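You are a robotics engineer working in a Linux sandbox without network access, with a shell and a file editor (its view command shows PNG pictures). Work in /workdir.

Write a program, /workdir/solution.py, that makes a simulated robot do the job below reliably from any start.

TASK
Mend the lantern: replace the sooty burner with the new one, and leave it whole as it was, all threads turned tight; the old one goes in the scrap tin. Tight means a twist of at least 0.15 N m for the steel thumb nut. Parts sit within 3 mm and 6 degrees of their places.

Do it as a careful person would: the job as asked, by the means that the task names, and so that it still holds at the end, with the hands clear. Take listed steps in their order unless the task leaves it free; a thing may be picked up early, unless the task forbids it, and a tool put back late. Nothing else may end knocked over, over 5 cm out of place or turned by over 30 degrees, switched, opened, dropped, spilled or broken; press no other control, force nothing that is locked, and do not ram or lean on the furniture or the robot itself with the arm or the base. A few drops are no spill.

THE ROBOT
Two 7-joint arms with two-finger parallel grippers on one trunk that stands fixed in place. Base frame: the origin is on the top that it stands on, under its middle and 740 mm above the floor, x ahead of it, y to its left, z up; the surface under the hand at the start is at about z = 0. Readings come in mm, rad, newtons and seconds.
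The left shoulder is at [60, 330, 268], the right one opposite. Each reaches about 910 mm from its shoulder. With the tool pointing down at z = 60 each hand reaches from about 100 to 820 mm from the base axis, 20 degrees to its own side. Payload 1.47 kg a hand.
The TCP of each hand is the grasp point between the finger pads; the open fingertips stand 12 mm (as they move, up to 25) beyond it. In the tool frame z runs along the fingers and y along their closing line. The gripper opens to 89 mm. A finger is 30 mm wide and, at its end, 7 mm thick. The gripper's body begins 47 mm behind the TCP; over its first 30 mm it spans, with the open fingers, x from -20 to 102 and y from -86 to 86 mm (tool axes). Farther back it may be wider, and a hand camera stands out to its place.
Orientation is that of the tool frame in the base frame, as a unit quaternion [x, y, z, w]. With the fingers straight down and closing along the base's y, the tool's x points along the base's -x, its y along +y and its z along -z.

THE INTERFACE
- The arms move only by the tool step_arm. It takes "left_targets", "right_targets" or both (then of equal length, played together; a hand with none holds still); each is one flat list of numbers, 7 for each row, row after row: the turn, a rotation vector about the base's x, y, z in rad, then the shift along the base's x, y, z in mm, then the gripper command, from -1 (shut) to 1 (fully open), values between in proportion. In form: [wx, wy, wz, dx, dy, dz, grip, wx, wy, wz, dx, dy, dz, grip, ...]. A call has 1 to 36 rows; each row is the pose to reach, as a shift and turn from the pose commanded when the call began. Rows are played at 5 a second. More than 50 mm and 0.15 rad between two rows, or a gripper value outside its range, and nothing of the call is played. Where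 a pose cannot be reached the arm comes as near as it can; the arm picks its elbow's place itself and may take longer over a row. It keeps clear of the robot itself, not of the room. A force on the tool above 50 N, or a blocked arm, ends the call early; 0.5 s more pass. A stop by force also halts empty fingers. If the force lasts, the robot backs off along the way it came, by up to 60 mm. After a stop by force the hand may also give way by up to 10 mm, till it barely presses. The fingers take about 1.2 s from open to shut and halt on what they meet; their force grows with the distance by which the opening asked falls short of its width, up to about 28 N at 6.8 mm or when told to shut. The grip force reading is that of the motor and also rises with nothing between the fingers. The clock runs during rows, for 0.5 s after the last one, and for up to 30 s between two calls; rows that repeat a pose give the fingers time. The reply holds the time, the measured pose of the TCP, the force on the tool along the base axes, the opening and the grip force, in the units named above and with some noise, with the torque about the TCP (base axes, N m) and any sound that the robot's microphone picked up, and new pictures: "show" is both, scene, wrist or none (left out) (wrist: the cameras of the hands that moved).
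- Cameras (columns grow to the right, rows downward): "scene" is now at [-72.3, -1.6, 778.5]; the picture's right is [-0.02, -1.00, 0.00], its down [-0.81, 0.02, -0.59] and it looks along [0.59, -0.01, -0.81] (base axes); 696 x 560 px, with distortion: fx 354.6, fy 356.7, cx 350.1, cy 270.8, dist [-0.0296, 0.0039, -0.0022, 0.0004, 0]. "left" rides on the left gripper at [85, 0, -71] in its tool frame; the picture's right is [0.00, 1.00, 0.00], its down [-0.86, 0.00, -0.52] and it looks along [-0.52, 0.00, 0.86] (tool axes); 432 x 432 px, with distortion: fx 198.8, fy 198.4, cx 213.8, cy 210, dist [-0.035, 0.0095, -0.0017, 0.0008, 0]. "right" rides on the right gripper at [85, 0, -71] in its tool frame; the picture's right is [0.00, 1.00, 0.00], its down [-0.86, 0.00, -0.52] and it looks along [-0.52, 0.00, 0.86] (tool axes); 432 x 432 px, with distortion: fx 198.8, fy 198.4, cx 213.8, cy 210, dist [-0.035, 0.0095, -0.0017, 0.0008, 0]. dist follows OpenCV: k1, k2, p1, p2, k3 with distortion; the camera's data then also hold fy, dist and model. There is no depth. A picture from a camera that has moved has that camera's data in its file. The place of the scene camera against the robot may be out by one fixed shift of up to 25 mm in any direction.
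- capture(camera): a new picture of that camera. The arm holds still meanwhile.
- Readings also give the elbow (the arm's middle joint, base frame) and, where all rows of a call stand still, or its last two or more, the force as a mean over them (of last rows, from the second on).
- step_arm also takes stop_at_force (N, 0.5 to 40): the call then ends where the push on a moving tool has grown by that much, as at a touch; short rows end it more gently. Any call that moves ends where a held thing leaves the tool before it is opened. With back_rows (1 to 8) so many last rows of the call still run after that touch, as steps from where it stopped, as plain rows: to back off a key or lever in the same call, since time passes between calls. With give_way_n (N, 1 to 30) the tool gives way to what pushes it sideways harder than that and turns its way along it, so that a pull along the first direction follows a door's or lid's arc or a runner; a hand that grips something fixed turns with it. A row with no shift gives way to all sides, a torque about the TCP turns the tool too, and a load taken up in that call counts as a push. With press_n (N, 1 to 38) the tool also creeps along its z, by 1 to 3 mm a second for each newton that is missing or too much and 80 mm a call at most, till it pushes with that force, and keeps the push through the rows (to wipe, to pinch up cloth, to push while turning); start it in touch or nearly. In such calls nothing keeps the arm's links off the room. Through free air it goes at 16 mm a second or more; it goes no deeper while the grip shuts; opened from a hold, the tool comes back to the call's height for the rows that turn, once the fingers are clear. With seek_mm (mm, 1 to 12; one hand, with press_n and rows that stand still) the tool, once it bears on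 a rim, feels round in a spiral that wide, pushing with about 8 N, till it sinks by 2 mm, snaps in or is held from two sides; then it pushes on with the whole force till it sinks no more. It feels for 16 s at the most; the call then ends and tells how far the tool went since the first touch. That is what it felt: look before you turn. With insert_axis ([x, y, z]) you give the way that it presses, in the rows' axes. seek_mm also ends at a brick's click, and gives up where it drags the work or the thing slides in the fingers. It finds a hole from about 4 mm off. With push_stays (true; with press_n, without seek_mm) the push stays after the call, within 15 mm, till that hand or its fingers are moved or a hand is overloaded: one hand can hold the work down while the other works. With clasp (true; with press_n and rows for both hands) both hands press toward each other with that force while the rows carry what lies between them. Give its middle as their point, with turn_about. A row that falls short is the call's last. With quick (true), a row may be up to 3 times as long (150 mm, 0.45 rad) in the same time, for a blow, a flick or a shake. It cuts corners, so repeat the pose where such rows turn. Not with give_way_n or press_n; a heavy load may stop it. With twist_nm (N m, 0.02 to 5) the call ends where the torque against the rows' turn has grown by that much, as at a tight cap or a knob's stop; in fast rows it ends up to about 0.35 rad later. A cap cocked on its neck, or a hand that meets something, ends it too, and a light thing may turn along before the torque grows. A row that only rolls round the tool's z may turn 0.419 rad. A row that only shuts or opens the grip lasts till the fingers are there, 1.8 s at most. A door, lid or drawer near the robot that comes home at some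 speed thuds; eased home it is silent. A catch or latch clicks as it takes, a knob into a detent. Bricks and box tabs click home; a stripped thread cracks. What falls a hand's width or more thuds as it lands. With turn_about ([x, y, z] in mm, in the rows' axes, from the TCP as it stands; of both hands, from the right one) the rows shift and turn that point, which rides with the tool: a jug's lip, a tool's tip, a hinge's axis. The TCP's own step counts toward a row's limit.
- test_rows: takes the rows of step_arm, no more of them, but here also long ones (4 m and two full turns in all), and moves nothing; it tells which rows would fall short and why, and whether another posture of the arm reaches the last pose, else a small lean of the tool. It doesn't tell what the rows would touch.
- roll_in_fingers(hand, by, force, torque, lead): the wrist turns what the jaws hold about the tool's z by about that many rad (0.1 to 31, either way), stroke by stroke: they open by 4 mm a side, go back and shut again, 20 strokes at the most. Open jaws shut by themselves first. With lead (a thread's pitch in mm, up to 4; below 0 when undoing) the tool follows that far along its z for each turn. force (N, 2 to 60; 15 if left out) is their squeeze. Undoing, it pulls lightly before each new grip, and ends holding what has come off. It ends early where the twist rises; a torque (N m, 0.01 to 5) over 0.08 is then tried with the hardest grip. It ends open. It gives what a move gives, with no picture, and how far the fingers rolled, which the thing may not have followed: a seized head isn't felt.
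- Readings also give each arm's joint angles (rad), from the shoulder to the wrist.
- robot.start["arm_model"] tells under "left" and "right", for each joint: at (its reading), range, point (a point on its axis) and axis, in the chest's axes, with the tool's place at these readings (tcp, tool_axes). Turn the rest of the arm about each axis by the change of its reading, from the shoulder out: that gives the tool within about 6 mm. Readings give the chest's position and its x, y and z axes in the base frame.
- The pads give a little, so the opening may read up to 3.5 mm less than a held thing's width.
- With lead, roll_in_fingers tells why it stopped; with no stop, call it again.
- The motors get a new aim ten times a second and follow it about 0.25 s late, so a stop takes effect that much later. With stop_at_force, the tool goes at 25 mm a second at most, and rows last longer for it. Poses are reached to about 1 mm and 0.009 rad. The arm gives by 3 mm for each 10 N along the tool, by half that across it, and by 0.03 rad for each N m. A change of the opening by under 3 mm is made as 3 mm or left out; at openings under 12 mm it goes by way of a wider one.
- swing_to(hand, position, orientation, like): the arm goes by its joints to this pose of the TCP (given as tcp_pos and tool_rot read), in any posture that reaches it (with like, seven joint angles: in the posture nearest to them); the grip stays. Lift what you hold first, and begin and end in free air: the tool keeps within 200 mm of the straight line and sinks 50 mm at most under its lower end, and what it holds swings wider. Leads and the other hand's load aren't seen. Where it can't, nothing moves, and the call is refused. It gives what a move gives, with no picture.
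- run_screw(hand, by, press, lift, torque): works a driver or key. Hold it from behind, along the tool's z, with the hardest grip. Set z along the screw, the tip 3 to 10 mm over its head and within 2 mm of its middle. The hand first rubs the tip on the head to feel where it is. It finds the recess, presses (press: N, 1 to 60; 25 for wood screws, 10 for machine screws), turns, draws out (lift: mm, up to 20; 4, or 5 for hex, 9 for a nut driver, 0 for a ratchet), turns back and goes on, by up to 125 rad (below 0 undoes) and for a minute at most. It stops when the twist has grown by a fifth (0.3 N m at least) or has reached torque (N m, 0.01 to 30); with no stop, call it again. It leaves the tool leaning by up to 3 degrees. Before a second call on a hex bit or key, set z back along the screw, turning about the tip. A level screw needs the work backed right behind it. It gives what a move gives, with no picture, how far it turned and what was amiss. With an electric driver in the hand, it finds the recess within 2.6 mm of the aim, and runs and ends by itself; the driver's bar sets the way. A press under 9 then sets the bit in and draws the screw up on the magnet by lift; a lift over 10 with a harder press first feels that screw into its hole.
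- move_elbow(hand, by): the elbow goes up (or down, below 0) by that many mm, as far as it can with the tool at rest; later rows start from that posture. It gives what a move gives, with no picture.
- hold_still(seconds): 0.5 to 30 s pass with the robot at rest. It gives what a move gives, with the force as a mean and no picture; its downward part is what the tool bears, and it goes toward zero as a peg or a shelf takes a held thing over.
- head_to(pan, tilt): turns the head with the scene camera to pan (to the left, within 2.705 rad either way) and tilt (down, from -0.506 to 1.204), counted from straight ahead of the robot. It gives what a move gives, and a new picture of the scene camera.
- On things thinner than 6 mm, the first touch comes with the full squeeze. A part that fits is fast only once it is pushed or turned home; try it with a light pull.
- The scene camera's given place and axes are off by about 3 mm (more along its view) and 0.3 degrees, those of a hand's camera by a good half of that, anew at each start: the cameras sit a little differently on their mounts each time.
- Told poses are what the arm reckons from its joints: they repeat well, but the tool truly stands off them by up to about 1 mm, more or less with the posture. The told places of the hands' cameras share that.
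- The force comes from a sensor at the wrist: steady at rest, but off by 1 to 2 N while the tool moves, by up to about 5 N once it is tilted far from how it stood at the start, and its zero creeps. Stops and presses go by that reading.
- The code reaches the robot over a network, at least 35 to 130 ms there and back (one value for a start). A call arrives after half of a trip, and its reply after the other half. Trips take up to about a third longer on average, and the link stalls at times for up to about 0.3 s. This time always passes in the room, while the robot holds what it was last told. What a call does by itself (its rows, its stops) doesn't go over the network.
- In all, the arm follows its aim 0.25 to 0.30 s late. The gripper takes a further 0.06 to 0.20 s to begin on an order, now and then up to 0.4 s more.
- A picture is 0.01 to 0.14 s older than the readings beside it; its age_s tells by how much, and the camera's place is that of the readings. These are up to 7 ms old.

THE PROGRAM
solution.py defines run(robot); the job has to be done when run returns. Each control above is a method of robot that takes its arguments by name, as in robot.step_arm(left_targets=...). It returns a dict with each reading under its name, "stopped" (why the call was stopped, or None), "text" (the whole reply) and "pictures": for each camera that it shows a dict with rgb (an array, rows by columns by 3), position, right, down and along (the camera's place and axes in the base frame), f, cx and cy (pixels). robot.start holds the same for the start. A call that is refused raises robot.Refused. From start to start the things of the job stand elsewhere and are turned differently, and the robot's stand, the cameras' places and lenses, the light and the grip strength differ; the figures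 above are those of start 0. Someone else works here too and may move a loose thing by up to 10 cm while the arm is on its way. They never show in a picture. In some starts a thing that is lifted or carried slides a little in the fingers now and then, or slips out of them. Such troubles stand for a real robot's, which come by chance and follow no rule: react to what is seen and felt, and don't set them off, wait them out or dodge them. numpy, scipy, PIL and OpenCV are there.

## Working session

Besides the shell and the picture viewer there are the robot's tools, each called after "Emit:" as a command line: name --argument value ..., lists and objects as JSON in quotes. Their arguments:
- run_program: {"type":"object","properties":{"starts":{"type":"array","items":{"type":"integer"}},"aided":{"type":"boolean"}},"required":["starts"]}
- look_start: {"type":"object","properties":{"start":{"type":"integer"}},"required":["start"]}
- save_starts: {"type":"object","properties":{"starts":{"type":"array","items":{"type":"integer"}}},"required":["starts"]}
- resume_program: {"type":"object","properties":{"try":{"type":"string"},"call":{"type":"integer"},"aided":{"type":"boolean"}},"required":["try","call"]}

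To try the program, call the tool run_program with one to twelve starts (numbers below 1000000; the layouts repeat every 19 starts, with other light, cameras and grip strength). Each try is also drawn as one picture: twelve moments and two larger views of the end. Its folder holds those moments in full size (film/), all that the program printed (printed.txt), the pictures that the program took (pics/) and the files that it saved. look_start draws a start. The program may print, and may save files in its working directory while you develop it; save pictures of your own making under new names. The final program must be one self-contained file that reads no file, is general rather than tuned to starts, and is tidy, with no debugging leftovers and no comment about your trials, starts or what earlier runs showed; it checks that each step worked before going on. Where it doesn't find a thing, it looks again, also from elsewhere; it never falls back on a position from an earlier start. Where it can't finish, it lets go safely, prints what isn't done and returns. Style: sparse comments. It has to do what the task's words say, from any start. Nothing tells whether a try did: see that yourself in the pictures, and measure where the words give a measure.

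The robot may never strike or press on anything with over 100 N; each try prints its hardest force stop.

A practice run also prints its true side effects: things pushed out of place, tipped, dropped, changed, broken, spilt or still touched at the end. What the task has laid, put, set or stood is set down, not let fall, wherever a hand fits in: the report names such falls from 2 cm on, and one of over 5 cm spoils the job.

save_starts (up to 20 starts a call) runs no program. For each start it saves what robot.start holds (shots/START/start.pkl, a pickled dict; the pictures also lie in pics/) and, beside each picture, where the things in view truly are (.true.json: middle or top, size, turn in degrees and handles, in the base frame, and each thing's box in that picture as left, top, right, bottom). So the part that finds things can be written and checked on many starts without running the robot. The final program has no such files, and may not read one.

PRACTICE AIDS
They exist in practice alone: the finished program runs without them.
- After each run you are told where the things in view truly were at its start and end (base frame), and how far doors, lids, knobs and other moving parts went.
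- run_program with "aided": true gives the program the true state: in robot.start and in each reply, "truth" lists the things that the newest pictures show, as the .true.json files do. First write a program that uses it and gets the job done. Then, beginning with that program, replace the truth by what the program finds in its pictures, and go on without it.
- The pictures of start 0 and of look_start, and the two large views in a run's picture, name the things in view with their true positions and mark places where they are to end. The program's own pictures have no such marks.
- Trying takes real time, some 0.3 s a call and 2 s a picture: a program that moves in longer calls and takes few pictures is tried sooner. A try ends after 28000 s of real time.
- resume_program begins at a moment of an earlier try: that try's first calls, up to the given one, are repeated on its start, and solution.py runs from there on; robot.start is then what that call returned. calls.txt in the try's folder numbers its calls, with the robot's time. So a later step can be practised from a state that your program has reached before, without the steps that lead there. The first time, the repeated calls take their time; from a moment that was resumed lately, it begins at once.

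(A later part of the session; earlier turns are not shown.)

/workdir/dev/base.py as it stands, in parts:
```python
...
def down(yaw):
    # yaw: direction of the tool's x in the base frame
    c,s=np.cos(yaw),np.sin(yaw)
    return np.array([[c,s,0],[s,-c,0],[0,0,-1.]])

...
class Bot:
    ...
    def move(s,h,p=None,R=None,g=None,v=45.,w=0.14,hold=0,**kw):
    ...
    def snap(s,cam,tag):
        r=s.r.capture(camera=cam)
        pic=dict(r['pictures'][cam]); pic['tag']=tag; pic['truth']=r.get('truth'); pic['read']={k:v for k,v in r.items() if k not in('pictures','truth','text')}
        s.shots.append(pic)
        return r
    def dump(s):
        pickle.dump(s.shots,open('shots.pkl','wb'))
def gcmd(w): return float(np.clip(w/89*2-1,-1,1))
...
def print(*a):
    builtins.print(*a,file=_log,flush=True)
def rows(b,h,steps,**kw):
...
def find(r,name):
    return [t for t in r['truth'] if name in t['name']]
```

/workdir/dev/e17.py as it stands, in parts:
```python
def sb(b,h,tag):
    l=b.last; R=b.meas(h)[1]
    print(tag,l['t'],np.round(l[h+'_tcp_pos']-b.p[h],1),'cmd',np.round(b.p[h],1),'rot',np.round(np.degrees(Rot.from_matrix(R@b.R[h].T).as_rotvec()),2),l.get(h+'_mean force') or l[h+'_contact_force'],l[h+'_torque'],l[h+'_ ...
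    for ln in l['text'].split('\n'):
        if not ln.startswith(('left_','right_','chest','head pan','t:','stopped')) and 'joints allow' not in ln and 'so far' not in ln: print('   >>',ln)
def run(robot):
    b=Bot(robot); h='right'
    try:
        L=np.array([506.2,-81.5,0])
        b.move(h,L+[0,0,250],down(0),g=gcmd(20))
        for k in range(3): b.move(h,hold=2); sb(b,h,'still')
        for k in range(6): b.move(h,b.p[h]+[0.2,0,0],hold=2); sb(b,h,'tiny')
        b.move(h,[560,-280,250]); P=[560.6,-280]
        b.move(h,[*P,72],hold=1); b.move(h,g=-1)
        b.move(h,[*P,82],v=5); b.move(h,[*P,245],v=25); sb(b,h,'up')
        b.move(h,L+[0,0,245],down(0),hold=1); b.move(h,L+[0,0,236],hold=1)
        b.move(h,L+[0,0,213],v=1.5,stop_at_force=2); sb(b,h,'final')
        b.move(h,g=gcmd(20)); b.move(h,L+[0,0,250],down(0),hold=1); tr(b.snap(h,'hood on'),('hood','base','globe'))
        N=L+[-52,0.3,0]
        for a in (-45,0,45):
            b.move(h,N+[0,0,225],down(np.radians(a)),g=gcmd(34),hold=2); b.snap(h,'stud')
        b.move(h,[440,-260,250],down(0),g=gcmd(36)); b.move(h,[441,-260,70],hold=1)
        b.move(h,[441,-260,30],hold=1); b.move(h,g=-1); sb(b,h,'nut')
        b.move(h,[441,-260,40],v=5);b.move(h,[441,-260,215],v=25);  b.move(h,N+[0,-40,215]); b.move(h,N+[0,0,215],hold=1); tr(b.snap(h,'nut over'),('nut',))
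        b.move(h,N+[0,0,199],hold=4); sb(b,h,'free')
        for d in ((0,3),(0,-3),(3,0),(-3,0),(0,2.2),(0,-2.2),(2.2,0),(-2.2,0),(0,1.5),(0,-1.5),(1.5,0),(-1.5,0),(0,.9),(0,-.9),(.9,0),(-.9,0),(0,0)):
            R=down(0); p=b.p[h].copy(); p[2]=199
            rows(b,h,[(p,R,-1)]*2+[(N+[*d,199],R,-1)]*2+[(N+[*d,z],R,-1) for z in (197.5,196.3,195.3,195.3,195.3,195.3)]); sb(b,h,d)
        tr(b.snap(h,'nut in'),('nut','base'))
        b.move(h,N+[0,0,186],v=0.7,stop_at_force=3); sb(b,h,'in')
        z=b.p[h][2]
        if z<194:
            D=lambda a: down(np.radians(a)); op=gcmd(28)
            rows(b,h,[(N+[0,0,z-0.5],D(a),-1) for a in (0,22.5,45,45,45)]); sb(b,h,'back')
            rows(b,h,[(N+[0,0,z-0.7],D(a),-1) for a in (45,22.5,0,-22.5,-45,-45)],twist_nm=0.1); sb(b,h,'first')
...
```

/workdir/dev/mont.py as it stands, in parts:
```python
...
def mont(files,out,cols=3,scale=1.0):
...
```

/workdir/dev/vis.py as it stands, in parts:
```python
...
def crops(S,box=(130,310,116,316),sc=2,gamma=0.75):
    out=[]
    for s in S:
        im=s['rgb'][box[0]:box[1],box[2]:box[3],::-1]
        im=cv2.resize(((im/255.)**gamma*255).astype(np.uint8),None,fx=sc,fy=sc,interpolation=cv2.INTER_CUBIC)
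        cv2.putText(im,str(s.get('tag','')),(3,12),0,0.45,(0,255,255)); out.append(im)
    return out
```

```bash
cd /workdir && sed 's/stopped in row \([0-9]*\) (right hand): the force on the tool changed.*/STOP\1/; s/  */ /g' runs/018_start17/log.txt | cut -c1-220
```

```text
still 345.1 [-0.1 0.5 0.4] cmd [506.2 -81.5 250. ] rot [ 0.23 -0. 0.11] [-0.47, -0.14, -0.87] [-0.03, -0.1, 0.01] 19.5 
still 346.3 [-0.1 0.5 0.4] cmd [506.2 -81.5 250. ] rot [ 0.23 -0. 0.11] [-0.44, -0.15, -0.85] [0.02, -0.07, 0.01] 19.5 
still 347.5 [-0.1 0.5 0.4] cmd [506.2 -81.5 250. ] rot [ 0.23 -0. 0.11] [-0.47, -0.11, -0.84] [0.02, -0.06, 0.01] 19.5 
tiny 348.7 [-0.3 0.5 0.4] cmd [506.4 -81.5 250. ] rot [ 0.23 -0. 0.11] [-0.46, -0.09, -0.87] [0.04, -0.13, 0.02] 19.5 
tiny 349.9 [-0.5 0.5 0.4] cmd [506.6 -81.5 250. ] rot [ 0.23 -0. 0.11] [-0.43, -0.07, -0.87] [-0.04, -0.07, 0.01] 19.5 
tiny 351.0 [-0.7 0.5 0.4] cmd [506.8 -81.5 250. ] rot [ 0.23 -0. 0.11] [-0.46, -0.09, -0.87] [0.01, -0.06, 0.02] 19.5 
tiny 352.2 [0.4 0.2 0.4] cmd [507. -81.5 250. ] rot [ 0.23 -0. 0.11] [-0.29, -0.01, -0.83] [-0.03, -0.02, 0.01] 19.5 
tiny 353.4 [0.1 0.2 0.4] cmd [507.2 -81.5 250. ] rot [ 0.23 -0. 0.11] [-0.3, 0.01, -0.86] [-0.04, -0.02, 0.01] 19.5 
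tiny 354.6 [-0.1 0.2 0.4] cmd [507.4 -81.5 250. ] rot [ 0.23 -0. 0.11] [-0.29, 0.04, -0.86] [-0.02, -0.06, 0.01] 19.5 
up 362.1 [-0.4 0. 0. ] cmd [ 560.6 -280. 245. ] rot [ 0.23 -0. 0.11] [-0.2, 0.0, -1.4] [0.0, -0.04, 0.02] 4.0 
final 368.8 [0. 0. 0.] cmd [506.6 -80.9 215.9] rot [0. 0. 0.] [0.0, 0.4, -0.3] [-0.06, -0.01, 0.02] 4.0 STOP16
 T lantern base [506.0, -82.0, 84.0] -180.0 0 [0.0, 167.0]
 T lantern globe [507.0, -82.0, 100.0] -180.0 0 [50.0, 150.0]
 T lantern hood [507.0, -81.0, 178.0] -180.0 0 [144.0, 212.0]
nut 383.6 [-0.6 -0.3 -0.1] cmd [ 441. -260. 30.] rot [0.11 0. 0.11] [-0.18, -0.09, -0.62] [0.0, -0.02, 0.03] 22.1 
 T steel thumb nut [453.0, -82.0, 193.0] 23.0 0 [185.0, 200.0]
 T steel thumb nut [380.0, -260.0, 8.0] 22.0 0 [0.0, 15.0]
free 390.6 [-0.5 -0.6 0.7] cmd [454.2 -81.2 199. ] rot [0.11 0. 0.11] [-0.05, -0.1, -1.17] [-0.02, -0.03, 0.02] 22.1 
(0, 3) 393.1 [0.1 0. 1.7] cmd [454.2 -78.2 195.3] rot [ 0.11 -0.11 0.11] [-0.93, -0.54, 2.1] [0.01, 0.0, 0.02] 22.1 
(0, -3) 395.7 [-0.2 -0.6 1.8] cmd [454.2 -84.2 195.3] rot [0.11 0. 0.11] [-0.86, -0.22, 1.7] [0.0, -0.01, 0.03] 22.1 
(3, 0) 398.3 [-0.1 -0.2 1.6] cmd [457.2 -81.2 195.3] rot [0.11 0. 0.11] [-0.77, -0.24, 1.66] [-0.05, -0.05, 0.02] 22.1 
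(-3, 0) 400.9 [-0.1 0. 1.8] cmd [451.2 -81.2 195.3] rot [0.11 0. 0.11] [-1.14, 0.51, 1.66] [0.04, 0.0, 0.03] 22.1 
(0, 2.2) 403.5 [-0.3 -0.2 1.7] cmd [454.2 -79. 195.3] rot [0. 0. 0.11] [-0.96, -0.43, 1.94] [-0.04, -0.04, 0.02] 22.1 
(0, -2.2) 406.0 [-0.4 -0.3 1.9] cmd [454.2 -83.4 195.3] rot [0.11 0. 0.11] [-0.56, -0.33, 1.9] [0.03, -0.03, 0.03] 22.1 
(2.2, 0) 408.6 [-0.8 -0.1 1.3] cmd [456.4 -81.2 195.3] rot [0.11 0. 0.11] [-1.49, -0.23, 1.71] [-0.04, 0.02, 0.02] 22.1 
(-2.2, 0) 411.2 [-0.3 -0.4 1.7] cmd [452. -81.2 195.3] rot [ 0.11 -0.11 0.11] [-0.6, -0.3, 1.78] [-0.02, -0.02, 0.02] 22.1 
(0, 1.5) 413.8 [-0.1 0. 1.5] cmd [454.2 -79.7 195.3] rot [0.11 0. 0.11] [-0.8, -0.26, 1.82] [0.05, -0.03, 0.02] 22.1 
(0, -1.5) 416.4 [-0.2 -0.2 1. ] cmd [454.2 -82.7 195.3] rot [ 0.23 -0.11 0.11] [-0.09, 0.86, 0.64] [0.06, -0.1, 0.02] 22.1 
(1.5, 0) 419.0 [-0.7 -0.3 -0.3] cmd [455.7 -81.2 195.3] rot [0. 0. 0.11] [-0.48, -0.3, -0.98] [-0.05, -0.03, 0.03] 22.1 
(-1.5, 0) 421.6 [-0.1 0. 1.7] cmd [452.7 -81.2 195.3] rot [0.11 0. 0.11] [-1.01, -0.61, 1.61] [-0.02, -0.03, 0.03] 22.1 
(0, 0.9) 424.1 [-0.1 -0.1 1.5] cmd [454.2 -80.3 195.3] rot [ 0.11 -0.11 0.11] [-0.66, 0.2, 1.83] [-0.02, -0.04, 0.02] 22.1 
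(0, -0.9) 426.9 [-0.4 -0.5 0. ] cmd [454.2 -82.1 195.3] rot [0.11 0. 0.11] [0.25, 0.6, -0.95] [-0.02, -0.07, 0.02] 22.1 
(0.9, 0) 429.5 [ 0. -0.6 0.8] cmd [455.1 -81.2 195.3] rot [0.11 0. 0.11] [-0.87, 0.08, 0.39] [0.0, 0.01, 0.03] 22.1 
(-0.9, 0) 432.1 [-0.3 -0.7 1.5] cmd [453.3 -81.2 195.3] rot [0. 0. 0.11] [-1.08, -0.51, 1.66] [0.01, -0.08, 0.02] 22.1 
(0, 0) 434.6 [-0.2 -0.8 0.3] cmd [454.2 -81.2 195.3] rot [0.11 0. 0.11] [-0.26, -0.12, -1.01] [0.02, -0.06, 0.03] 22.1 
 T lantern base [506.0, -82.0, 84.0] -180.0 0 [0.0, 167.0]
 T steel thumb nut [454.0, -82.0, 173.0] 23.0 0 [166.0, 181.0]
 T steel thumb nut [380.0, -260.0, 8.0] 22.0 0 [0.0, 15.0]
in 436.5 [0. 0. 0.] cmd [453.9 -82.1 191.8] rot [0. 0. 0.] [-1.1, -0.7, -1.4] [0.0, -0.02, 0.03] 22.1 STOP6
back 438.0 [0.1 0.8 0.6] cmd [454.2 -81.2 191.3] rot [-0.06 -0.15 -0.48] [0.92, 0.0, -1.21] [0.11, -0.02, 0.0] 22.4 
first 439.8 [0.1 0.8 0.6] cmd [454.2 -81.2 191.1] rot [-0.04 -0.11 -0.03] [-0.1, -0.2, -0.5] [0.0, -0.03, 0.01] 22.4 
0 444.6 [-0.2 -0.6 0.5] cmd [454.2 -81.2 191. ] rot [-0.15 -0.06 -0.54] [-1.2, -2.8, 0.0] [0.02, -0.13, 0.03] 23.8 
 T steel thumb nut [453.0, -81.0, 169.0] -52.0 0 [161.0, 177.0]
 T steel thumb nut [380.0, -260.0, 8.0] 22.0 0 [0.0, 15.0]
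1 449.6 [ 0.3 -1.1 0.9] cmd [454.2 -81.2 190.8] rot [-0.19 -0.17 -0.39] [-0.9, -2.8, 2.0] [-0.06, -0.04, 0.03] 23.8 
2 454.4 [ 0.3 -0.2 0.6] cmd [454.2 -81.2 190.6] rot [-0.19 -0.17 -0.28] [-1.6, -2.3, 0.9] [0.03, -0.07, 0.02] 23.8 
3 458.9 [0. 0.1 0.2] cmd [454.2 -81.2 190.3] rot [-0.3 -0.12 -0.39] [-1.1, -2.7, 0.6] [0.05, 0.0, 0.04] 23.8 
4 463.3 [ 0.8 -1.3 1.2] cmd [454.2 -81.2 190. ] rot [-0.45 -0.19 -0.54] [-0.6, -3.6, 2.3] [-0.04, -0.08, 0.05] 22.4 
5 468.1 [-0.5 -0.1 0.4] cmd [454.2 -81.2 189.8] rot [-0.04 -0.11 -0.03] [-0.8, 0.0, -0.5] [0.01, -0.06, 0.03] 22.4 
6 472.5 [ 1. -1.1 0. ] cmd [454.2 -81.2 189.6] rot [-0.19 -0.17 -0.39] [-1.3, -3.2, 0.3] [0.02, -0.09, 0.05] 22.1 
7 477.2 [ 0.2 -0.1 -0.3] cmd [454.2 -81.2 189.3] rot [-0.41 -0.08 -0.28] [-1.4, -2.8, -0.7] [0.02, -0.1, 0.05] 22.4 
8 481.6 [ 1. -1.1 0.1] cmd [454.2 -81.2 189. ] rot [-0.41 -0.08 -0.54] [-0.8, -3.2, 0.2] [0.0, -0.14, 0.04] 22.4 
 T steel thumb nut [454.0, -81.0, 167.0] -69.0 0 [159.0, 174.0]
 T steel thumb nut [380.0, -260.0, 8.0] 22.0 0 [0.0, 15.0]
9 486.2 [ 0.2 -0.2 0.2] cmd [454.2 -81.2 188.8] rot [-0.47 0.07 -0.39] [-1.1, -2.3, 0.4] [0.0, -0.08, 0.04] 22.4 
10 490.5 [ 0. -0.4 0.2] cmd [454.2 -81.2 188.6] rot [-0.36 0.03 -0.65] [-2.4, -2.1, 2.5] [0.01, -0.02, 0.05] 22.4 
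11 495.9 [ 0.5 -0.7 -0.4] cmd [454.2 -81.2 188.3] rot [-0.36 0.03 -0.54] [-1.6, -2.5, -0.1] [0.0, -0.09, 0.05] 22.4 
12 500.3 [-0.2 -1.3 0. ] cmd [454.2 -81.2 188. ] rot [-0.32 0.13 -0.54] [-2.5, -2.3, 0.7] [0.05, -0.08, 0.05] 22.4 
13 505.0 [ 0.9 -1.8 0. ] cmd [454.2 -81.2 187.8] rot [-0.41 -0.08 -0.39] [-1.3, -4.1, 1.8] [0.14, -0.07, 0.05] 22.4 
14 509.4 [ 0.4 -1.1 -0.6] cmd [454.2 -81.2 187.6] rot [ 0.11 -0.04 -0.39] [0.3, -3.1, -0.4] [0.07, -0.07, 0.03] 22.4 
15 513.9 [ 0.5 -0.9 -0.3] cmd [454.2 -81.2 187.3] rot [-0.04 -0.11 -0.39] [0.1, -3.8, 0.3] [0.05, -0.09, 0.05] 22.4 
16 518.3 [-0.5 0.2 -0.2] cmd [454.2 -81.2 187. ] rot [-0.04 -0.11 -0.18] [-0.5, -0.5, -0.6] [0.02, -0.04, 0.0] 22.4 
 T steel thumb nut [453.0, -80.0, 165.0] -69.0 0 [157.0, 172.0]
 T steel thumb nut [380.0, -260.0, 8.0] 22.0 0 [0.0, 15.0]
17 522.7 [-0.9 0.1 -1.1] cmd [454.2 -81.2 186.8] rot [-0.19 -0.17 -0.18] [-2.6, -0.9, 0.8] [0.03, -0.03, 0.05] 22.4 
18 527.1 [-0.2 -0.6 -0.2] cmd [454.2 -81.2 186.6] rot [-0.3 -0.12 -0.28] [-1.5, -2.2, 0.5] [0.01, -0.06, 0.01] 22.4 
19 531.8 [-0.2 -0.3 -0.4] cmd [454.2 -81.2 186.3] rot [-0.3 -0.12 -0.39] [-1.9, -2.9, 0.9] [0.04, -0.15, 0.05] 22.4 
20 536.2 [ 0.7 -0.8 -0.9] cmd [454.2 -81.2 186. ] rot [ 0.06 -0.15 -0.39] [-0.1, -2.8, -0.1] [0.01, -0.07, 0.04] 22.4 
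21 540.8 [-0.1 -0.6 -0.7] cmd [454.2 -81.2 185.8] rot [-0.26 -0.02 -0.54] [-1.8, -2.4, 0.2] [0.04, -0.1, 0.04] 22.4 
22 545.2 [0. 0. 0.] cmd [454.5 -83. 185.4] rot [0. 0. 0.] [-0.6, -1.1, 0.1] [0.05, -0.07, 0.01] 22.1 stopped in row 5 (right hand): the torque grew by the amount asked; the commanded pose is now the measured one
 T lantern base [432.0, -34.0, 84.0] -67.0 0 [0.0, 167.0]
 T new burner [489.0, 98.0, 21.0] -136.0 0 [0.0, 42.0]
 T lantern globe [432.0, -33.0, 100.0] -68.0 0 [50.0, 150.0]
 T lantern hood [431.0, -33.0, 178.0] -67.0 0 [144.0, 212.0]
 T steel thumb nut [452.0, -82.0, 163.0] 129.0 0 [156.0, 171.0]
 T steel thumb nut [380.0, -260.0, 8.0] 22.0 0 [0.0, 15.0]
 T sooty burner [427.0, -36.0, 57.0] -68.0 0 [36.0, 78.0]
```

```bash
cd /workdir && python - <<'E'
import sys,pickle; sys.path.insert(0,'dev')
from vis import *; from mont import mont
S=pickle.load(open('runs/018_start17/shots.pkl','rb'))
for s in S: print(s['tag'],[(t['name'][-4:],t['centre'],t['yaw']) for t in s['truth'] if 'base' in t['name'] or ('nut' in t['name'] and t['centre'][2]>50)])
mont(crops(S,(60,340,76,356),1.3),'dev/a.png',5)
E
```

```text
hood on [('base', [506.0, -82.0, 84.0], -180.0)]
stud [('base', [506.0, -82.0, 84.0], -180.0)]
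stud [('base', [506.0, -82.0, 84.0], -180.0)]
stud [('base', [506.0, -82.0, 84.0], -180.0)]
nut over [('base', [506.0, -82.0, 84.0], -180.0), (' nut', [453.0, -82.0, 193.0], 23.0)]
nut in [('base', [506.0, -82.0, 84.0], -180.0), (' nut', [454.0, -82.0, 173.0], 23.0)]
nut in [('base', [436.0, -32.0, 84.0], -71.0), (' nut', [453.0, -81.0, 169.0], -52.0)]
nut in [('base', [434.0, -33.0, 84.0], -68.0), (' nut', [454.0, -81.0, 167.0], -69.0)]
nut in [('base', [433.0, -32.0, 84.0], -67.0), (' nut', [453.0, -80.0, 165.0], -69.0)]
nut over [('base', [432.0, -34.0, 84.0], -67.0), (' nut', [452.0, -82.0, 163.0], 129.0)]
```

View /workdir/dev/a.png

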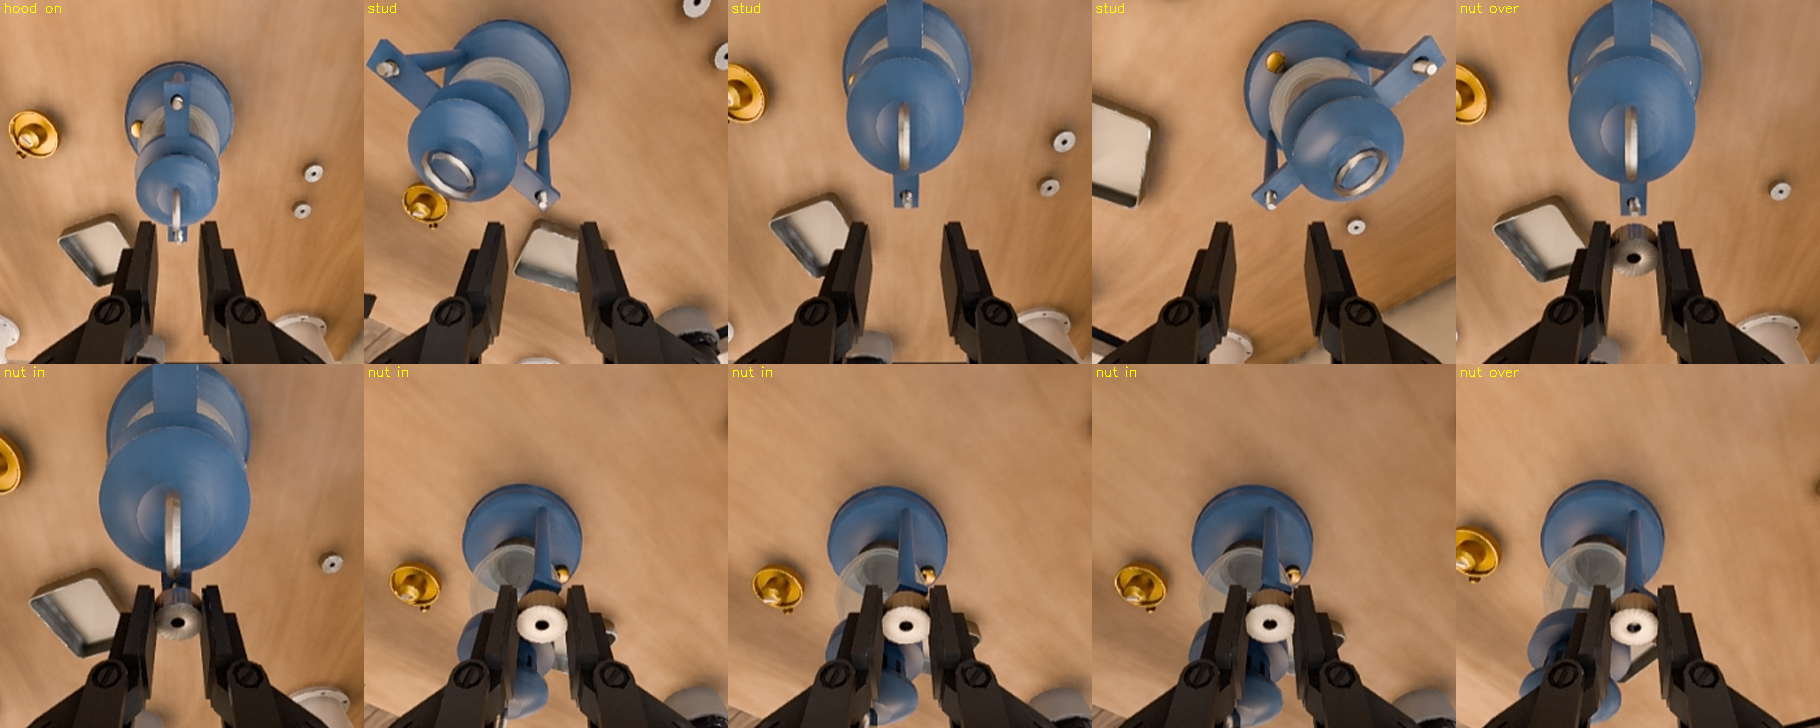

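```bash
cd /workdir && grep -n '436.5' runs/018_start17/calls.txt; python - <<'E'
s=open('dev/e17.py').read()
head=s[:s.index('def run')]
open('dev/e18.py','w').write(head+'''
def run(robot):
    b=Bot(robot); h='right'; b.g[h]=-1
    def T(tag):
        r=b.snap(h,tag); print('   ',[(t['centre'],t['yaw'],t['tilt']) for t in r['truth'] if 'base' in t['name'] or ('nut' in t['name'] and t['centre'][2]>50)])
    try:
        N=b.p[h]*[1,1,0]; z=b.p[h][2]
        D=lambda a: down(np.radians(a)); op=gcmd(28)
        rows(b,h,[(N+[0,0,z-0.5],D(a),-1) for a in (0,5,10,10,10)]); sb(b,h,'back'); T('a')
        rows(b,h,[(N+[0,0,z-0.7],D(a),-1) for a in (0,-22.5,-35,-35)],twist_nm=0.1); sb(b,h,'first'); T('b')
        for k in range(40):
            z=max(z-0.25,186)
            rows(b,h,[(b.p[h],b.R[h],op)]+[(N+[0,0,z],D(a),op) for a in (-22.5,0,22.5,45)]+[(N+[0,0,z],D(45),-1)])
            if k==0: T('c')
            rows(b,h,[(N+[0,0,z-0.5],D(a),-1) for a in (22.5,0,-22.5,-45,-45)],twist_nm=0.08); sb(b,h,k)
            if k%8==0: T('d')
            if b.last['stopped']: break
        T('e')
        b.last=robot.hold_still(seconds=1); sb(b,h,'held')
    finally:
        b.dump()
''')
E
cat dev/base.py dev/e18.py > solution.py
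```

```text
191:191 436.5 s step_arm
```

Emit:
resume_program --try "018_start17" --call 191 --aided true

```text
start 17: the program ran to its end; ended at 551 s after 58 calls; force stops 0; side effects: lan nut0 is still touched; picture: runs/019_start17/film.png
truly, at the start (base frame, mm): lantern base middle [506.0, -82.0, 84.0], turned 179.0 degrees; new burner middle [489.0, 98.0, 21.0], turned -136.0 degrees; lantern globe middle [506.0, -82.0, 100.0], turned 179.0 degrees; lantern hood middle [506.0, -82.0, 178.0], turned 179.0 degrees; steel thumb nut middle [558.0, -83.0, 163.0], turned 179.0 degrees; steel thumb nut middle [454.0, -81.0, 163.0], turned 179.0 degrees; sooty burner middle [506.0, -75.0, 57.0], turned 179.0 degrees; lan scrap top [300.0, 37.0, 4.0], turned -158.0 degrees; scrap tin middle [300.0, 37.0, 14.0], turned -158.0 degrees
truly, at the end (base frame, mm): lantern base middle [505.0, -86.0, 84.0], turned 176.0 degrees; new burner middle [489.0, 98.0, 21.0], turned -136.0 degrees; lantern globe middle [506.0, -86.0, 100.0], turned 175.0 degrees; lantern hood middle [506.0, -85.0, 178.0], turned 176.0 degrees; steel thumb nut middle [453.0, -82.0, 164.0], turned 26.0 degrees; steel thumb nut middle [380.0, -260.0, 8.0], turned 22.0 degrees; sooty burner middle [506.0, -79.0, 57.0], turned 176.0 degrees; lan scrap top [300.0, 37.0, 4.0], turned -158.0 degrees; scrap tin middle [300.0, 37.0, 14.0], turned -158.0 degrees
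```

```bash
cd /workdir && sed 's/stopped in row \([0-9]*\) (right hand): the force on the tool changed.*/STOP\1/; s/  */ /g; s/rot \[[^]]*\]//' runs/019_start17/log.txt | cut -c1-180
```

```text
back 437.7 [ 0.1 -0.5 0.5] cmd [453.8 -81.7 195. ]  [1.07, -1.9, -0.34] [0.0, -0.04, -0.11] 22.4 
 [([505.0, -75.0, 84.0], -172.0, 0), ([454.0, -82.0, 169.0], 32.0, 0)]
first 439.1 [0. 0.5 0.5] cmd [453.8 -81.7 194.8]  [-0.2, -0.9, -0.4] [0.02, -0.04, 0.01] 22.4 
 [([505.0, -74.0, 84.0], -172.0, 0), ([453.0, -81.0, 169.0], -13.0, 0)]
 [([505.0, -74.0, 84.0], -172.0, 0), ([454.0, -81.0, 169.0], -13.0, 0)]
0 443.6 [0. 0.1 0.3] cmd [453.8 -81.7 194.8]  [-0.8, -0.1, -0.6] [0.01, -0.08, 0.03] 23.1 
 [([505.0, -74.0, 84.0], -172.0, 0), ([454.0, -81.0, 169.0], -104.0, 0)]
1 448.6 [ 0.2 -0.2 0.2] cmd [453.8 -81.7 194.5]  [-0.6, -0.5, -0.3] [0.01, -0.04, 0.0] 23.1 
2 453.0 [ 0.1 -0.5 0.2] cmd [453.8 -81.7 194.2]  [-0.4, -1.0, -0.4] [0.03, -0.04, -0.01] 23.1 
3 457.6 [-0.3 0.3 0. ] cmd [453.8 -81.7 194. ]  [-0.4, 0.4, -0.8] [0.02, -0.01, 0.0] 23.1 
4 461.9 [-0.1 0.1 -0.2] cmd [453.8 -81.7 193.8]  [-0.4, -0.6, -0.5] [0.02, -0.05, 0.0] 23.1 
5 466.3 [-0.1 0. 0. ] cmd [453.8 -81.7 193.5]  [-0.9, -0.8, -0.7] [0.05, -0.12, 0.0] 23.1 
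6 470.9 [ 0. -0.3 -0.2] cmd [453.8 -81.7 193.2]  [-0.7, -0.2, -1.0] [0.03, -0.04, -0.01] 23.1 
7 475.2 [ 0. -0.6 -0.4] cmd [453.8 -81.7 193. ]  [-0.7, -0.4, -0.7] [0.0, -0.07, 0.04] 23.1 
8 479.6 [ 0.1 -0.5 0.4] cmd [453.8 -81.7 192.8]  [-1.4, -1.0, 2.2] [0.0, -0.06, 0.04] 23.1 
 [([505.0, -75.0, 84.0], -172.0, 0), ([454.0, -82.0, 167.0], -105.0, 0)]
9 484.2 [ 0. 0.1 -0.2] cmd [453.8 -81.7 192.5]  [-1.2, -1.9, -0.5] [0.02, -0.09, 0.02] 22.8 
10 488.5 [-0.1 -0.5 -0.4] cmd [453.8 -81.7 192.2]  [-0.8, 0.0, -0.8] [-0.02, -0.07, 0.01] 22.8 
11 492.9 [-0.1 -0.6 -0.7] cmd [453.8 -81.7 192. ]  [-0.5, -0.1, -0.7] [0.03, -0.02, 0.02] 22.8 
12 497.5 [-0.2 -0.5 -0.2] cmd [453.8 -81.7 191.8]  [-0.7, 0.2, -0.3] [-0.02, -0.08, 0.04] 22.8 
13 501.9 [ 0. -0.1 -0.3] cmd [453.8 -81.7 191.5]  [-0.7, -0.3, -0.6] [0.03, -0.08, 0.01] 22.8 
14 506.3 [-0.1 -0.1 -0.4] cmd [453.8 -81.7 191.2]  [-0.5, -0.3, -0.4] [0.0, -0.07, 0.04] 22.8 
15 510.7 [-0.1 0. -0.7] cmd [453.8 -81.7 191. ]  [-0.6, -0.3, -0.6] [0.01, -0.09, 0.0] 22.1 
16 515.6 [ 0.2 -0.2 -0.2] cmd [453.8 -81.7 190.8]  [-1.6, -2.3, 0.6] [0.01, -0.06, 0.0] 22.1 
 [([505.0, -75.0, 84.0], -172.0, 0), ([454.0, -82.0, 165.0], -113.0, 0)]
17 520.0 [ 0. -0.2 -0.8] cmd [453.8 -81.7 190.5]  [-0.4, -0.3, -0.4] [0.0, -0.05, 0.0] 22.1 
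18 525.2 [ 0. -0.6 -1.4] cmd [453.8 -81.7 190.2]  [0.1, 0.2, -0.7] [0.0, -0.06, 0.01] 22.1 
19 530.8 [-0.2 -0.3 0.4] cmd [453.8 -81.7 190. ]  [-1.9, -3.2, 3.0] [0.07, -0.05, 0.03] 22.1 
20 536.0 [ 0. -0.3 -0.7] cmd [453.8 -81.7 189.8]  [-0.3, -0.2, -0.5] [0.0, -0.05, -0.01] 22.4 
21 540.9 [-0.4 -0.1 -0.9] cmd [453.8 -81.7 189.5]  [-0.5, 0.1, -0.3] [0.03, -0.07, 0.0] 22.4 
22 545.3 [ 0.1 0. -1.2] cmd [453.8 -81.7 189.2]  [-1.8, -2.1, 0.0] [0.03, -0.05, 0.0] 22.4 
23 549.5 [0. 0. 0.] cmd [454. -82.3 188.8]  [-1.0, -2.2, 1.3] [0.0, -0.07, -0.02] 22.1 stopped in row 4 (right hand): the torque grew by the amount asked; the commanded pose is now
 [([505.0, -86.0, 84.0], 176.0, 0), ([454.0, -82.0, 164.0], 26.0, 0)]
held 551.1 [0. 0.2 0. ] cmd [454. -82.3 188.8]  [-0.7, -2.64, 0.91] [0.0, -0.01, -0.01] 22.1 
```

```bash
cd /workdir
grep -ho 'gf=[0-9.]*' runs/014_start*/log.txt | sort | uniq -c | sort -k2 | awk '{printf "%s:%s ",$2,$1}'; python - <<'E'
s=open('dev/e17.py').read()
head=s[:s.index('def run')]
open('dev/e19.py','w').write(head+'''
def run(robot):
    b=Bot(robot); h='right'
    def T(tag,n):
        r=b.snap(h,tag); print('   ',[(t['name'][-6:],t['centre'],t['yaw'],t['tilt']) for t in r['truth'] if 'base' in t['name'] or n in t['name']])
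    def pecks(L,R,top,low,ds):
        for d in ds:
            b.move(h,L+[*d,top],R,hold=2)
            b.move(h,L+[*d,low],v=1.2,stop_at_force=2); sb(b,h,d)
            if d!=(0,0):
                p=b.p[h].copy(); p[2]=top; b.move(h,p,R,v=6)
    DS=((0,3.5),(0,-3.5),(3.5,0),(-3.5,0),(0,2.4),(0,-2.4),(2.4,0),(-2.4,0),(0,1.3),(0,-1.3),(1.3,0),(-1.3,0),(0,0))
    try:
        L=np.array([506.2,-81.7,0])
        b.move(h,L+[0,0,200],down(0),g=gcmd(64),hold=2)
        b.move(h,L+[0,0,156],v=10,hold=2); b.move(h,g=-1); sb(b,h,'globe')
        b.move(h,L+[0,0,196],v=5,hold=1); T('globe held','globe')
        b.move(h,L+[0,-130,196],v=25); b.move(h,L+[0,-130,115],v=25,hold=1); T('globe held','globe')
        b.move(h,L+[0,-130,100],v=1.5,stop_at_force=2); sb(b,h,'put'); b.move(h,g=gcmd(64))
        b.move(h,L+[0,-130,160],down(0),hold=1); T('globe table','globe')
        b.move(h,L+[0,-130,220],hold=1); T('globe table','globe')
        for a in (-45,-35,-25,0,25,45,35):
            b.move(h,L+[0,0,200],down(np.radians(a)),g=gcmd(38),hold=2)
            b.move(h,L+[0,0,130],v=20)
            b.move(h,L+[0,0,78],v=2,stop_at_force=2); sb(b,h,a)
            if a!=35: b.move(h,L+[0,0,200],down(np.radians(a)),v=25,hold=1)
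        R=down(np.radians(35))
        b.move(h,L+[0,0,85],R,hold=1); T('at burner','sooty'); b.move(h,g=-1)
        b.move(h,L+[0,0,120],v=4,hold=1); T('burner held','sooty')
        pecks(L,R,98,80,DS); T('burner in','sooty')
        b.move(h,g=gcmd(38)); b.move(h,L+[0,0,220],R,v=25,hold=1)
        b.move(h,L+[0,-130,220],down(0),g=gcmd(64)); b.move(h,L+[0,-130,106],v=20,hold=2); b.move(h,g=-1)
        b.move(h,L+[0,-130,116],v=5); b.move(h,L+[0,-130,196],v=25); b.move(h,L+[0,0,196],v=20,hold=1); T('globe held','globe')
        pecks(L,down(0),168,150,DS); T('globe in','globe')
        b.move(h,g=gcmd(64)); b.move(h,L+[0,0,220],down(0),v=25,hold=1); T('globe in','globe')
    finally:
        b.dump()
''')
open('dev/e20.py','w').write(head+'''
def run(robot):
    b=Bot(robot); h='right'
    def T(tag):
        r=b.snap(h,tag); print('   ',[(t['name'][-6:],t['centre'],t['yaw'],t['tilt']) for t in r['truth'] if 'base' in t['name']]); return r
    try:
        b.move('left',[450,200,400],down(1.6)); b.move('left',[450,300,400],down(0))
        b.move(h,[420,-200,350],down(1.6)); b.move(h,[480,-100,300],down(0))
        for kind,yaw,tilt in (('cap',35,0),('cap',35,25),('cap',90,25),('ring',0,0),('ring',0,25)):
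            r=T('look'); t=find(r,'base')[0]; L=np.array(t['centre'])*[1,1,0]
            if kind=='ring': yaw=t['yaw']+180
            R=down(np.radians(yaw))@Rot.from_euler('y',np.radians(tilt)).as_matrix(); z=R[:,2]
            P=L+[0,0,180]-14*z if kind=='cap' else L+[0,0,200]-(17+tilt/5)*z
            op=gcmd(60 if kind=='cap' else 20)
            b.move(h,P-60*z,R,g=op,hold=2); b.move(h,P,v=5,stop_at_force=3); b.move(h,hold=3); sb(b,h,(kind,yaw,tilt))
            b.move(h,g=-1); b.move(h,P+[0,0,8],v=1.5,hold=4); sb(b,h,'up'); T('up')
            b.move(h,P+[-40,0,8],v=8); b.move(h,P+[0,0,8],v=8,hold=4); sb(b,h,'moved'); T('moved')
            b.move(h,P,v=1.5,hold=4); sb(b,h,'down')
            b.move(h,g=op); b.move(h,P-70*z,v=20,hold=1)
        T('end')
    finally:
        b.dump()
''')
E
cat dev/base.py dev/e19.py > solution.py
```

```text
(no output)
```

Emit:
resume_program --try "010_start17" --call 135 --aided true

```text
start 17: the program ran to its end; ended at 563 s after 136 calls; force stops 0; side effects: none; picture: runs/020_start17/film.png
truly, at the start (base frame, mm): lantern base middle [506.0, -82.0, 84.0], turned 179.0 degrees; new burner middle [489.0, 98.0, 21.0], turned -136.0 degrees; lantern globe middle [506.0, -82.0, 100.0], turned 179.0 degrees; lantern hood middle [506.0, -82.0, 178.0], turned 179.0 degrees; steel thumb nut middle [558.0, -83.0, 163.0], turned 179.0 degrees; steel thumb nut middle [454.0, -81.0, 163.0], turned 179.0 degrees; sooty burner middle [506.0, -75.0, 57.0], turned 179.0 degrees; lan scrap top [300.0, 37.0, 4.0], turned -158.0 degrees; scrap tin middle [300.0, 37.0, 14.0], turned -158.0 degrees
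truly, at the end (base frame, mm): lantern base middle [506.0, -82.0, 84.0], turned -180.0 degrees; new burner middle [489.0, 98.0, 21.0], turned -136.0 degrees; lantern globe middle [507.0, -82.0, 100.0], turned -180.0 degrees; lantern hood middle [561.0, -280.0, 34.0], turned 180.0 degrees; steel thumb nut middle [441.0, -260.0, 8.0], turned 23.0 degrees; steel thumb nut middle [380.0, -260.0, 8.0], turned 22.0 degrees; sooty burner middle [507.0, -75.0, 57.0], turned 178.0 degrees; lan scrap top [300.0, 37.0, 4.0], turned -158.0 degrees; scrap tin middle [300.0, 37.0, 14.0], turned -158.0 degrees; lantern leaflet middle [894.0, -155.0, 133.0], turned -170.0 degrees
```

```bash
cd /workdir && sed 's/stopped in row \([0-9]*\) (right hand): the force on the tool changed.*/STOP\1/; s/  */ /g; s/rot \[[^]]*\]//; s/\[0. 0. 0.\]//' runs/020_start17/log.txt | cut -c1-180; cat dev/base.py dev/e20.py > solution.py
```

```text
globe 348.1 [-0.3 0.2 0.6] cmd [506.2 -81.7 156. ]  [-0.14, 0.03, -0.56] [-0.02, -0.05, 0.02] 50.2 
 [('n base', [506.0, -82.0, 84.0], -180.0, 0), (' globe', [507.0, -81.0, 139.0], -180.0, 0)]
 [('n base', [506.0, -82.0, 84.0], -180.0, 0), (' globe', [507.0, -211.0, 58.0], -180.0, 0)]
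put 356.1  cmd [ 506.3 -211.5 106.6]  [-0.4, 0.1, -0.6] [-0.05, -0.05, 0.01] 50.2 STOP8
 [('n base', [506.0, -82.0, 84.0], -180.0, 0), (' globe', [507.0, -211.0, 50.0], -180.0, 0)]
 [('n base', [506.0, -82.0, 84.0], -180.0, 0), (' globe', [507.0, -211.0, 50.0], -180.0, 0)]
-45 369.2  cmd [506.6 -81.2 81.1]  [-0.4, -0.2, 0.1] [0.03, -0.02, 0.03] 38.3 STOP26
-35 379.6  cmd [506.2 -82.2 81.1]  [0.1, 0.0, -0.2] [-0.01, 0.01, 0.02] 38.3 STOP26
-25 390.0  cmd [505.4 -81.6 81.2]  [0.1, 0.0, -0.1] [0.01, -0.04, 0.02] 38.3 STOP26
0 400.4  cmd [506.6 -82.2 85.1]  [-0.4, -0.4, 0.1] [0.03, 0.0, 0.04] 38.3 STOP25
25 411.3  cmd [506.5 -81.2 81.2]  [-0.1, 0.3, -0.1] [-0.04, -0.05, 0.02] 38.3 STOP26
45 421.9  cmd [506.1 -81.7 81.2]  [-0.4, -0.4, 0.2] [0.03, -0.01, 0.04] 38.3 STOP26
35 432.3  cmd [505.9 -82.1 81.1]  [-0.6, -0.3, 0.0] [0.0, -0.05, 0.04] 38.3 STOP26
 [('n base', [506.0, -82.0, 84.0], -180.0, 0), ('burner', [507.0, -75.0, 57.0], -180.0, 0)]
 [('n base', [507.0, -82.0, 84.0], -180.0, 0), ('burner', [507.0, -75.0, 92.0], -180.0, 0)]
(0, 3.5) 440.0  cmd [507.1 -77.8 95.3]  [-0.3, 0.2, -0.1] [-0.04, -0.05, 0.02] 27.7 STOP5
(0, -3.5) 443.7  cmd [505.8 -84.7 94.3]  [-0.1, 0.9, -0.3] [0.02, -0.04, 0.02] 27.7 STOP6
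(3.5, 0) 447.2  cmd [509.7 -82.2 95.1]  [0.3, 0.0, -0.3] [0.01, -0.02, 0.02] 27.7 STOP5
(-3.5, 0) 450.9  cmd [502.6 -81.8 94.9]  [1.1, -0.5, -0.7] [0.05, -0.06, 0.02] 27.7 STOP6
(0, 2.4) 454.5  cmd [506.1 -80.1 93.6]  [-0.2, -0.7, -0.9] [-0.01, -0.04, 0.03] 27.7 STOP5
(0, -2.4) 458.5  cmd [505.7 -82.7 92. ]  [-0.6, 0.3, -1.3] [0.04, -0.07, 0.02] 27.7 STOP8
(2.4, 0) 462.1  cmd [508.8 -82. 94.7]  [-0.8, -0.1, -0.7] [0.02, -0.07, 0.02] 27.7 STOP6
(-2.4, 0) 466.0  cmd [504.4 -82.1 92.9]  [0.0, -0.5, -0.9] [0.02, -0.13, 0.02] 27.7 STOP7
(0, 1.3) 469.8  cmd [505.7 -80.6 93.2]  [-0.4, -0.8, -0.8] [0.0, -0.06, 0.02] 27.7 STOP7
(0, -1.3) 474.9  cmd [506.4 -82.5 85.4]  [-0.1, 0.2, -0.2] [0.0, -0.03, 0.02] 27.7 STOP13
(1.3, 0) 479.2  cmd [507.4 -81.8 93.7]  [-0.6, 0.1, -1.3] [-0.01, -0.09, 0.02] 27.7 STOP6
(-1.3, 0) 484.1  cmd [505. -81.8 85.4]  [0.0, -0.2, -0.2] [0.08, -0.07, 0.01] 27.7 STOP12
(0, 0) 489.6  cmd [505.7 -81.6 85.3]  [-0.5, -0.3, -0.4] [0.03, -0.06, 0.03] 27.7 STOP13
 [('n base', [506.0, -82.0, 84.0], -180.0, 0), ('burner', [506.0, -75.0, 57.0], -179.0, 0)]
 [('n base', [506.0, -82.0, 84.0], -180.0, 0), (' globe', [508.0, -82.0, 139.0], -180.0, 0)]
(0, 3.5) 506.0  cmd [506.7 -78.2 163. ]  [-0.4, -0.3, -0.6] [0.05, -0.06, 0.03] 50.2 STOP7
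(0, -3.5) 509.8  cmd [505.9 -85.2 163.2]  [0.2, -0.5, -0.3] [0.0, -0.04, 0.03] 50.2 STOP6
(3.5, 0) 513.6  cmd [510.3 -81.5 163.3]  [-0.2, -0.3, -1.4] [0.04, -0.05, 0.02] 50.2 STOP7
(-3.5, 0) 517.4  cmd [502.2 -81.9 163.2]  [0.0, -0.3, -0.5] [0.04, -0.04, 0.03] 50.2 STOP6
(0, 2.4) 521.5  cmd [506.3 -80.1 162.3]  [-0.3, -0.4, -2.0] [0.06, -0.05, 0.02] 50.2 STOP8
(0, -2.4) 526.5  cmd [506.1 -83.5 156.1]  [-0.4, -0.1, -0.2] [0.0, -0.07, 0.02] 50.2 STOP12
(2.4, 0) 530.6  cmd [508.7 -81.9 162.3]  [-0.4, -0.2, -1.8] [0.03, 0.03, 0.02] 50.2 STOP7
(-2.4, 0) 534.5  cmd [503.9 -81.7 162.8]  [-0.2, -0.2, -0.5] [0.02, 0.02, 0.02] 50.2 STOP7
(0, 1.3) 539.6  cmd [506.1 -80.3 156.2]  [-0.6, -0.1, 0.3] [0.02, -0.07, 0.01] 50.2 STOP13
(0, -1.3) 544.8  cmd [506.4 -82.6 156.4]  [-0.2, 0.2, -0.3] [-0.02, -0.12, 0.02] 50.2 STOP13
(1.3, 0) 550.0  cmd [507.2 -81.7 156.4]  [-0.7, -0.3, -0.3] [0.01, -0.1, 0.02] 50.2 STOP12
(-1.3, 0) 555.1  cmd [505. -81.6 156.4]  [-0.4, -0.1, -0.6] [0.05, -0.14, 0.03] 50.2 STOP11
(0, 0) 560.3  cmd [506.4 -81.8 156.3]  [-0.2, 0.0, -0.5] [-0.02, -0.06, 0.03] 50.2 STOP12
 [('n base', [506.0, -82.0, 84.0], -180.0, 0), (' globe', [507.0, -81.0, 100.0], -180.0, 0)]
 [('n base', [506.0, -82.0, 84.0], -180.0, 0), (' globe', [507.0, -82.0, 100.0], -180.0, 0)]
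```

Emit:
run_program --starts '[17,36,55]' --aided true

```text
start 17: the program ran to its end; ended at 112 s after 70 calls; force stops 0; side effects: none; picture: runs/021_start17/film.png
truly, at the start (base frame, mm): lantern base middle [506.0, -82.0, 84.0], turned 179.0 degrees; new burner middle [489.0, 98.0, 21.0], turned -136.0 degrees; lantern globe middle [506.0, -82.0, 100.0], turned 179.0 degrees; lantern hood middle [506.0, -82.0, 178.0], turned 179.0 degrees; steel thumb nut middle [558.0, -83.0, 163.0], turned 179.0 degrees; steel thumb nut middle [454.0, -81.0, 163.0], turned 179.0 degrees; sooty burner middle [506.0, -75.0, 57.0], turned 179.0 degrees; lan scrap top [300.0, 37.0, 4.0], turned -158.0 degrees; scrap tin middle [300.0, 37.0, 14.0], turned -158.0 degrees
truly, at the end (base frame, mm): lantern base middle [507.0, -80.0, 84.0], turned 179.0 degrees; new burner middle [489.0, 98.0, 21.0], turned -136.0 degrees; lantern globe middle [507.0, -80.0, 100.0], turned 179.0 degrees; lantern hood middle [507.0, -80.0, 178.0], turned 179.0 degrees; steel thumb nut middle [559.0, -81.0, 163.0], turned 179.0 degrees; steel thumb nut middle [455.0, -80.0, 163.0], turned 179.0 degrees; sooty burner middle [507.0, -74.0, 57.0], turned 179.0 degrees; lan scrap top [300.0, 37.0, 4.0], turned -158.0 degrees; scrap tin middle [300.0, 37.0, 14.0], turned -158.0 degrees

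start 36: the program ran to its end; ended at 116 s after 70 calls; force stops 0; side effects: none; picture: runs/021_start36/film.png
truly, at the start (base frame, mm): lantern base middle [506.0, -82.0, 84.0], turned 179.0 degrees; new burner middle [489.0, 98.0, 21.0], turned -136.0 degrees; lantern globe middle [506.0, -82.0, 100.0], turned 179.0 degrees; lantern hood middle [506.0, -82.0, 178.0], turned 179.0 degrees; steel thumb nut middle [558.0, -83.0, 163.0], turned 179.0 degrees; steel thumb nut middle [454.0, -81.0, 163.0], turned 179.0 degrees; sooty burner middle [506.0, -75.0, 57.0], turned 179.0 degrees; lan scrap top [300.0, 37.0, 4.0], turned -158.0 degrees; scrap tin middle [300.0, 37.0, 14.0], turned -158.0 degrees
truly, at the end (base frame, mm): lantern base middle [507.0, -79.0, 84.0], turned 179.0 degrees; new burner middle [489.0, 98.0, 21.0], turned -136.0 degrees; lantern globe middle [507.0, -79.0, 100.0], turned 179.0 degrees; lantern hood middle [507.0, -79.0, 178.0], turned 179.0 degrees; steel thumb nut middle [559.0, -80.0, 163.0], turned 179.0 degrees; steel thumb nut middle [455.0, -78.0, 163.0], turned 179.0 degrees; sooty burner middle [507.0, -73.0, 57.0], turned 179.0 degrees; lan scrap top [300.0, 37.0, 4.0], turned -158.0 degrees; scrap tin middle [300.0, 37.0, 14.0], turned -158.0 degrees

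start 55: the program ran to its end; ended at 118 s after 70 calls; force stops 0; side effects: none; picture: runs/021_start55/film.png
truly, at the start (base frame, mm): lantern base middle [506.0, -82.0, 84.0], turned 179.0 degrees; new burner middle [489.0, 98.0, 21.0], turned -136.0 degrees; lantern globe middle [506.0, -82.0, 100.0], turned 179.0 degrees; lantern hood middle [506.0, -82.0, 178.0], turned 179.0 degrees; steel thumb nut middle [558.0, -83.0, 163.0], turned 179.0 degrees; steel thumb nut middle [454.0, -81.0, 163.0], turned 179.0 degrees; sooty burner middle [506.0, -75.0, 57.0], turned 179.0 degrees; lan scrap top [300.0, 37.0, 4.0], turned -158.0 degrees; scrap tin middle [300.0, 37.0, 14.0], turned -158.0 degrees
truly, at the end (base frame, mm): lantern base middle [506.0, -80.0, 84.0], turned 179.0 degrees; new burner middle [489.0, 98.0, 21.0], turned -136.0 degrees; lantern globe middle [506.0, -80.0, 100.0], turned 179.0 degrees; lantern hood middle [506.0, -80.0, 178.0], turned 179.0 degrees; steel thumb nut middle [558.0, -81.0, 163.0], turned 179.0 degrees; steel thumb nut middle [454.0, -79.0, 163.0], turned 179.0 degrees; sooty burner middle [506.0, -74.0, 57.0], turned 179.0 degrees; lan scrap top [300.0, 37.0, 4.0], turned -158.0 degrees; scrap tin middle [300.0, 37.0, 14.0], turned -158.0 degrees
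```

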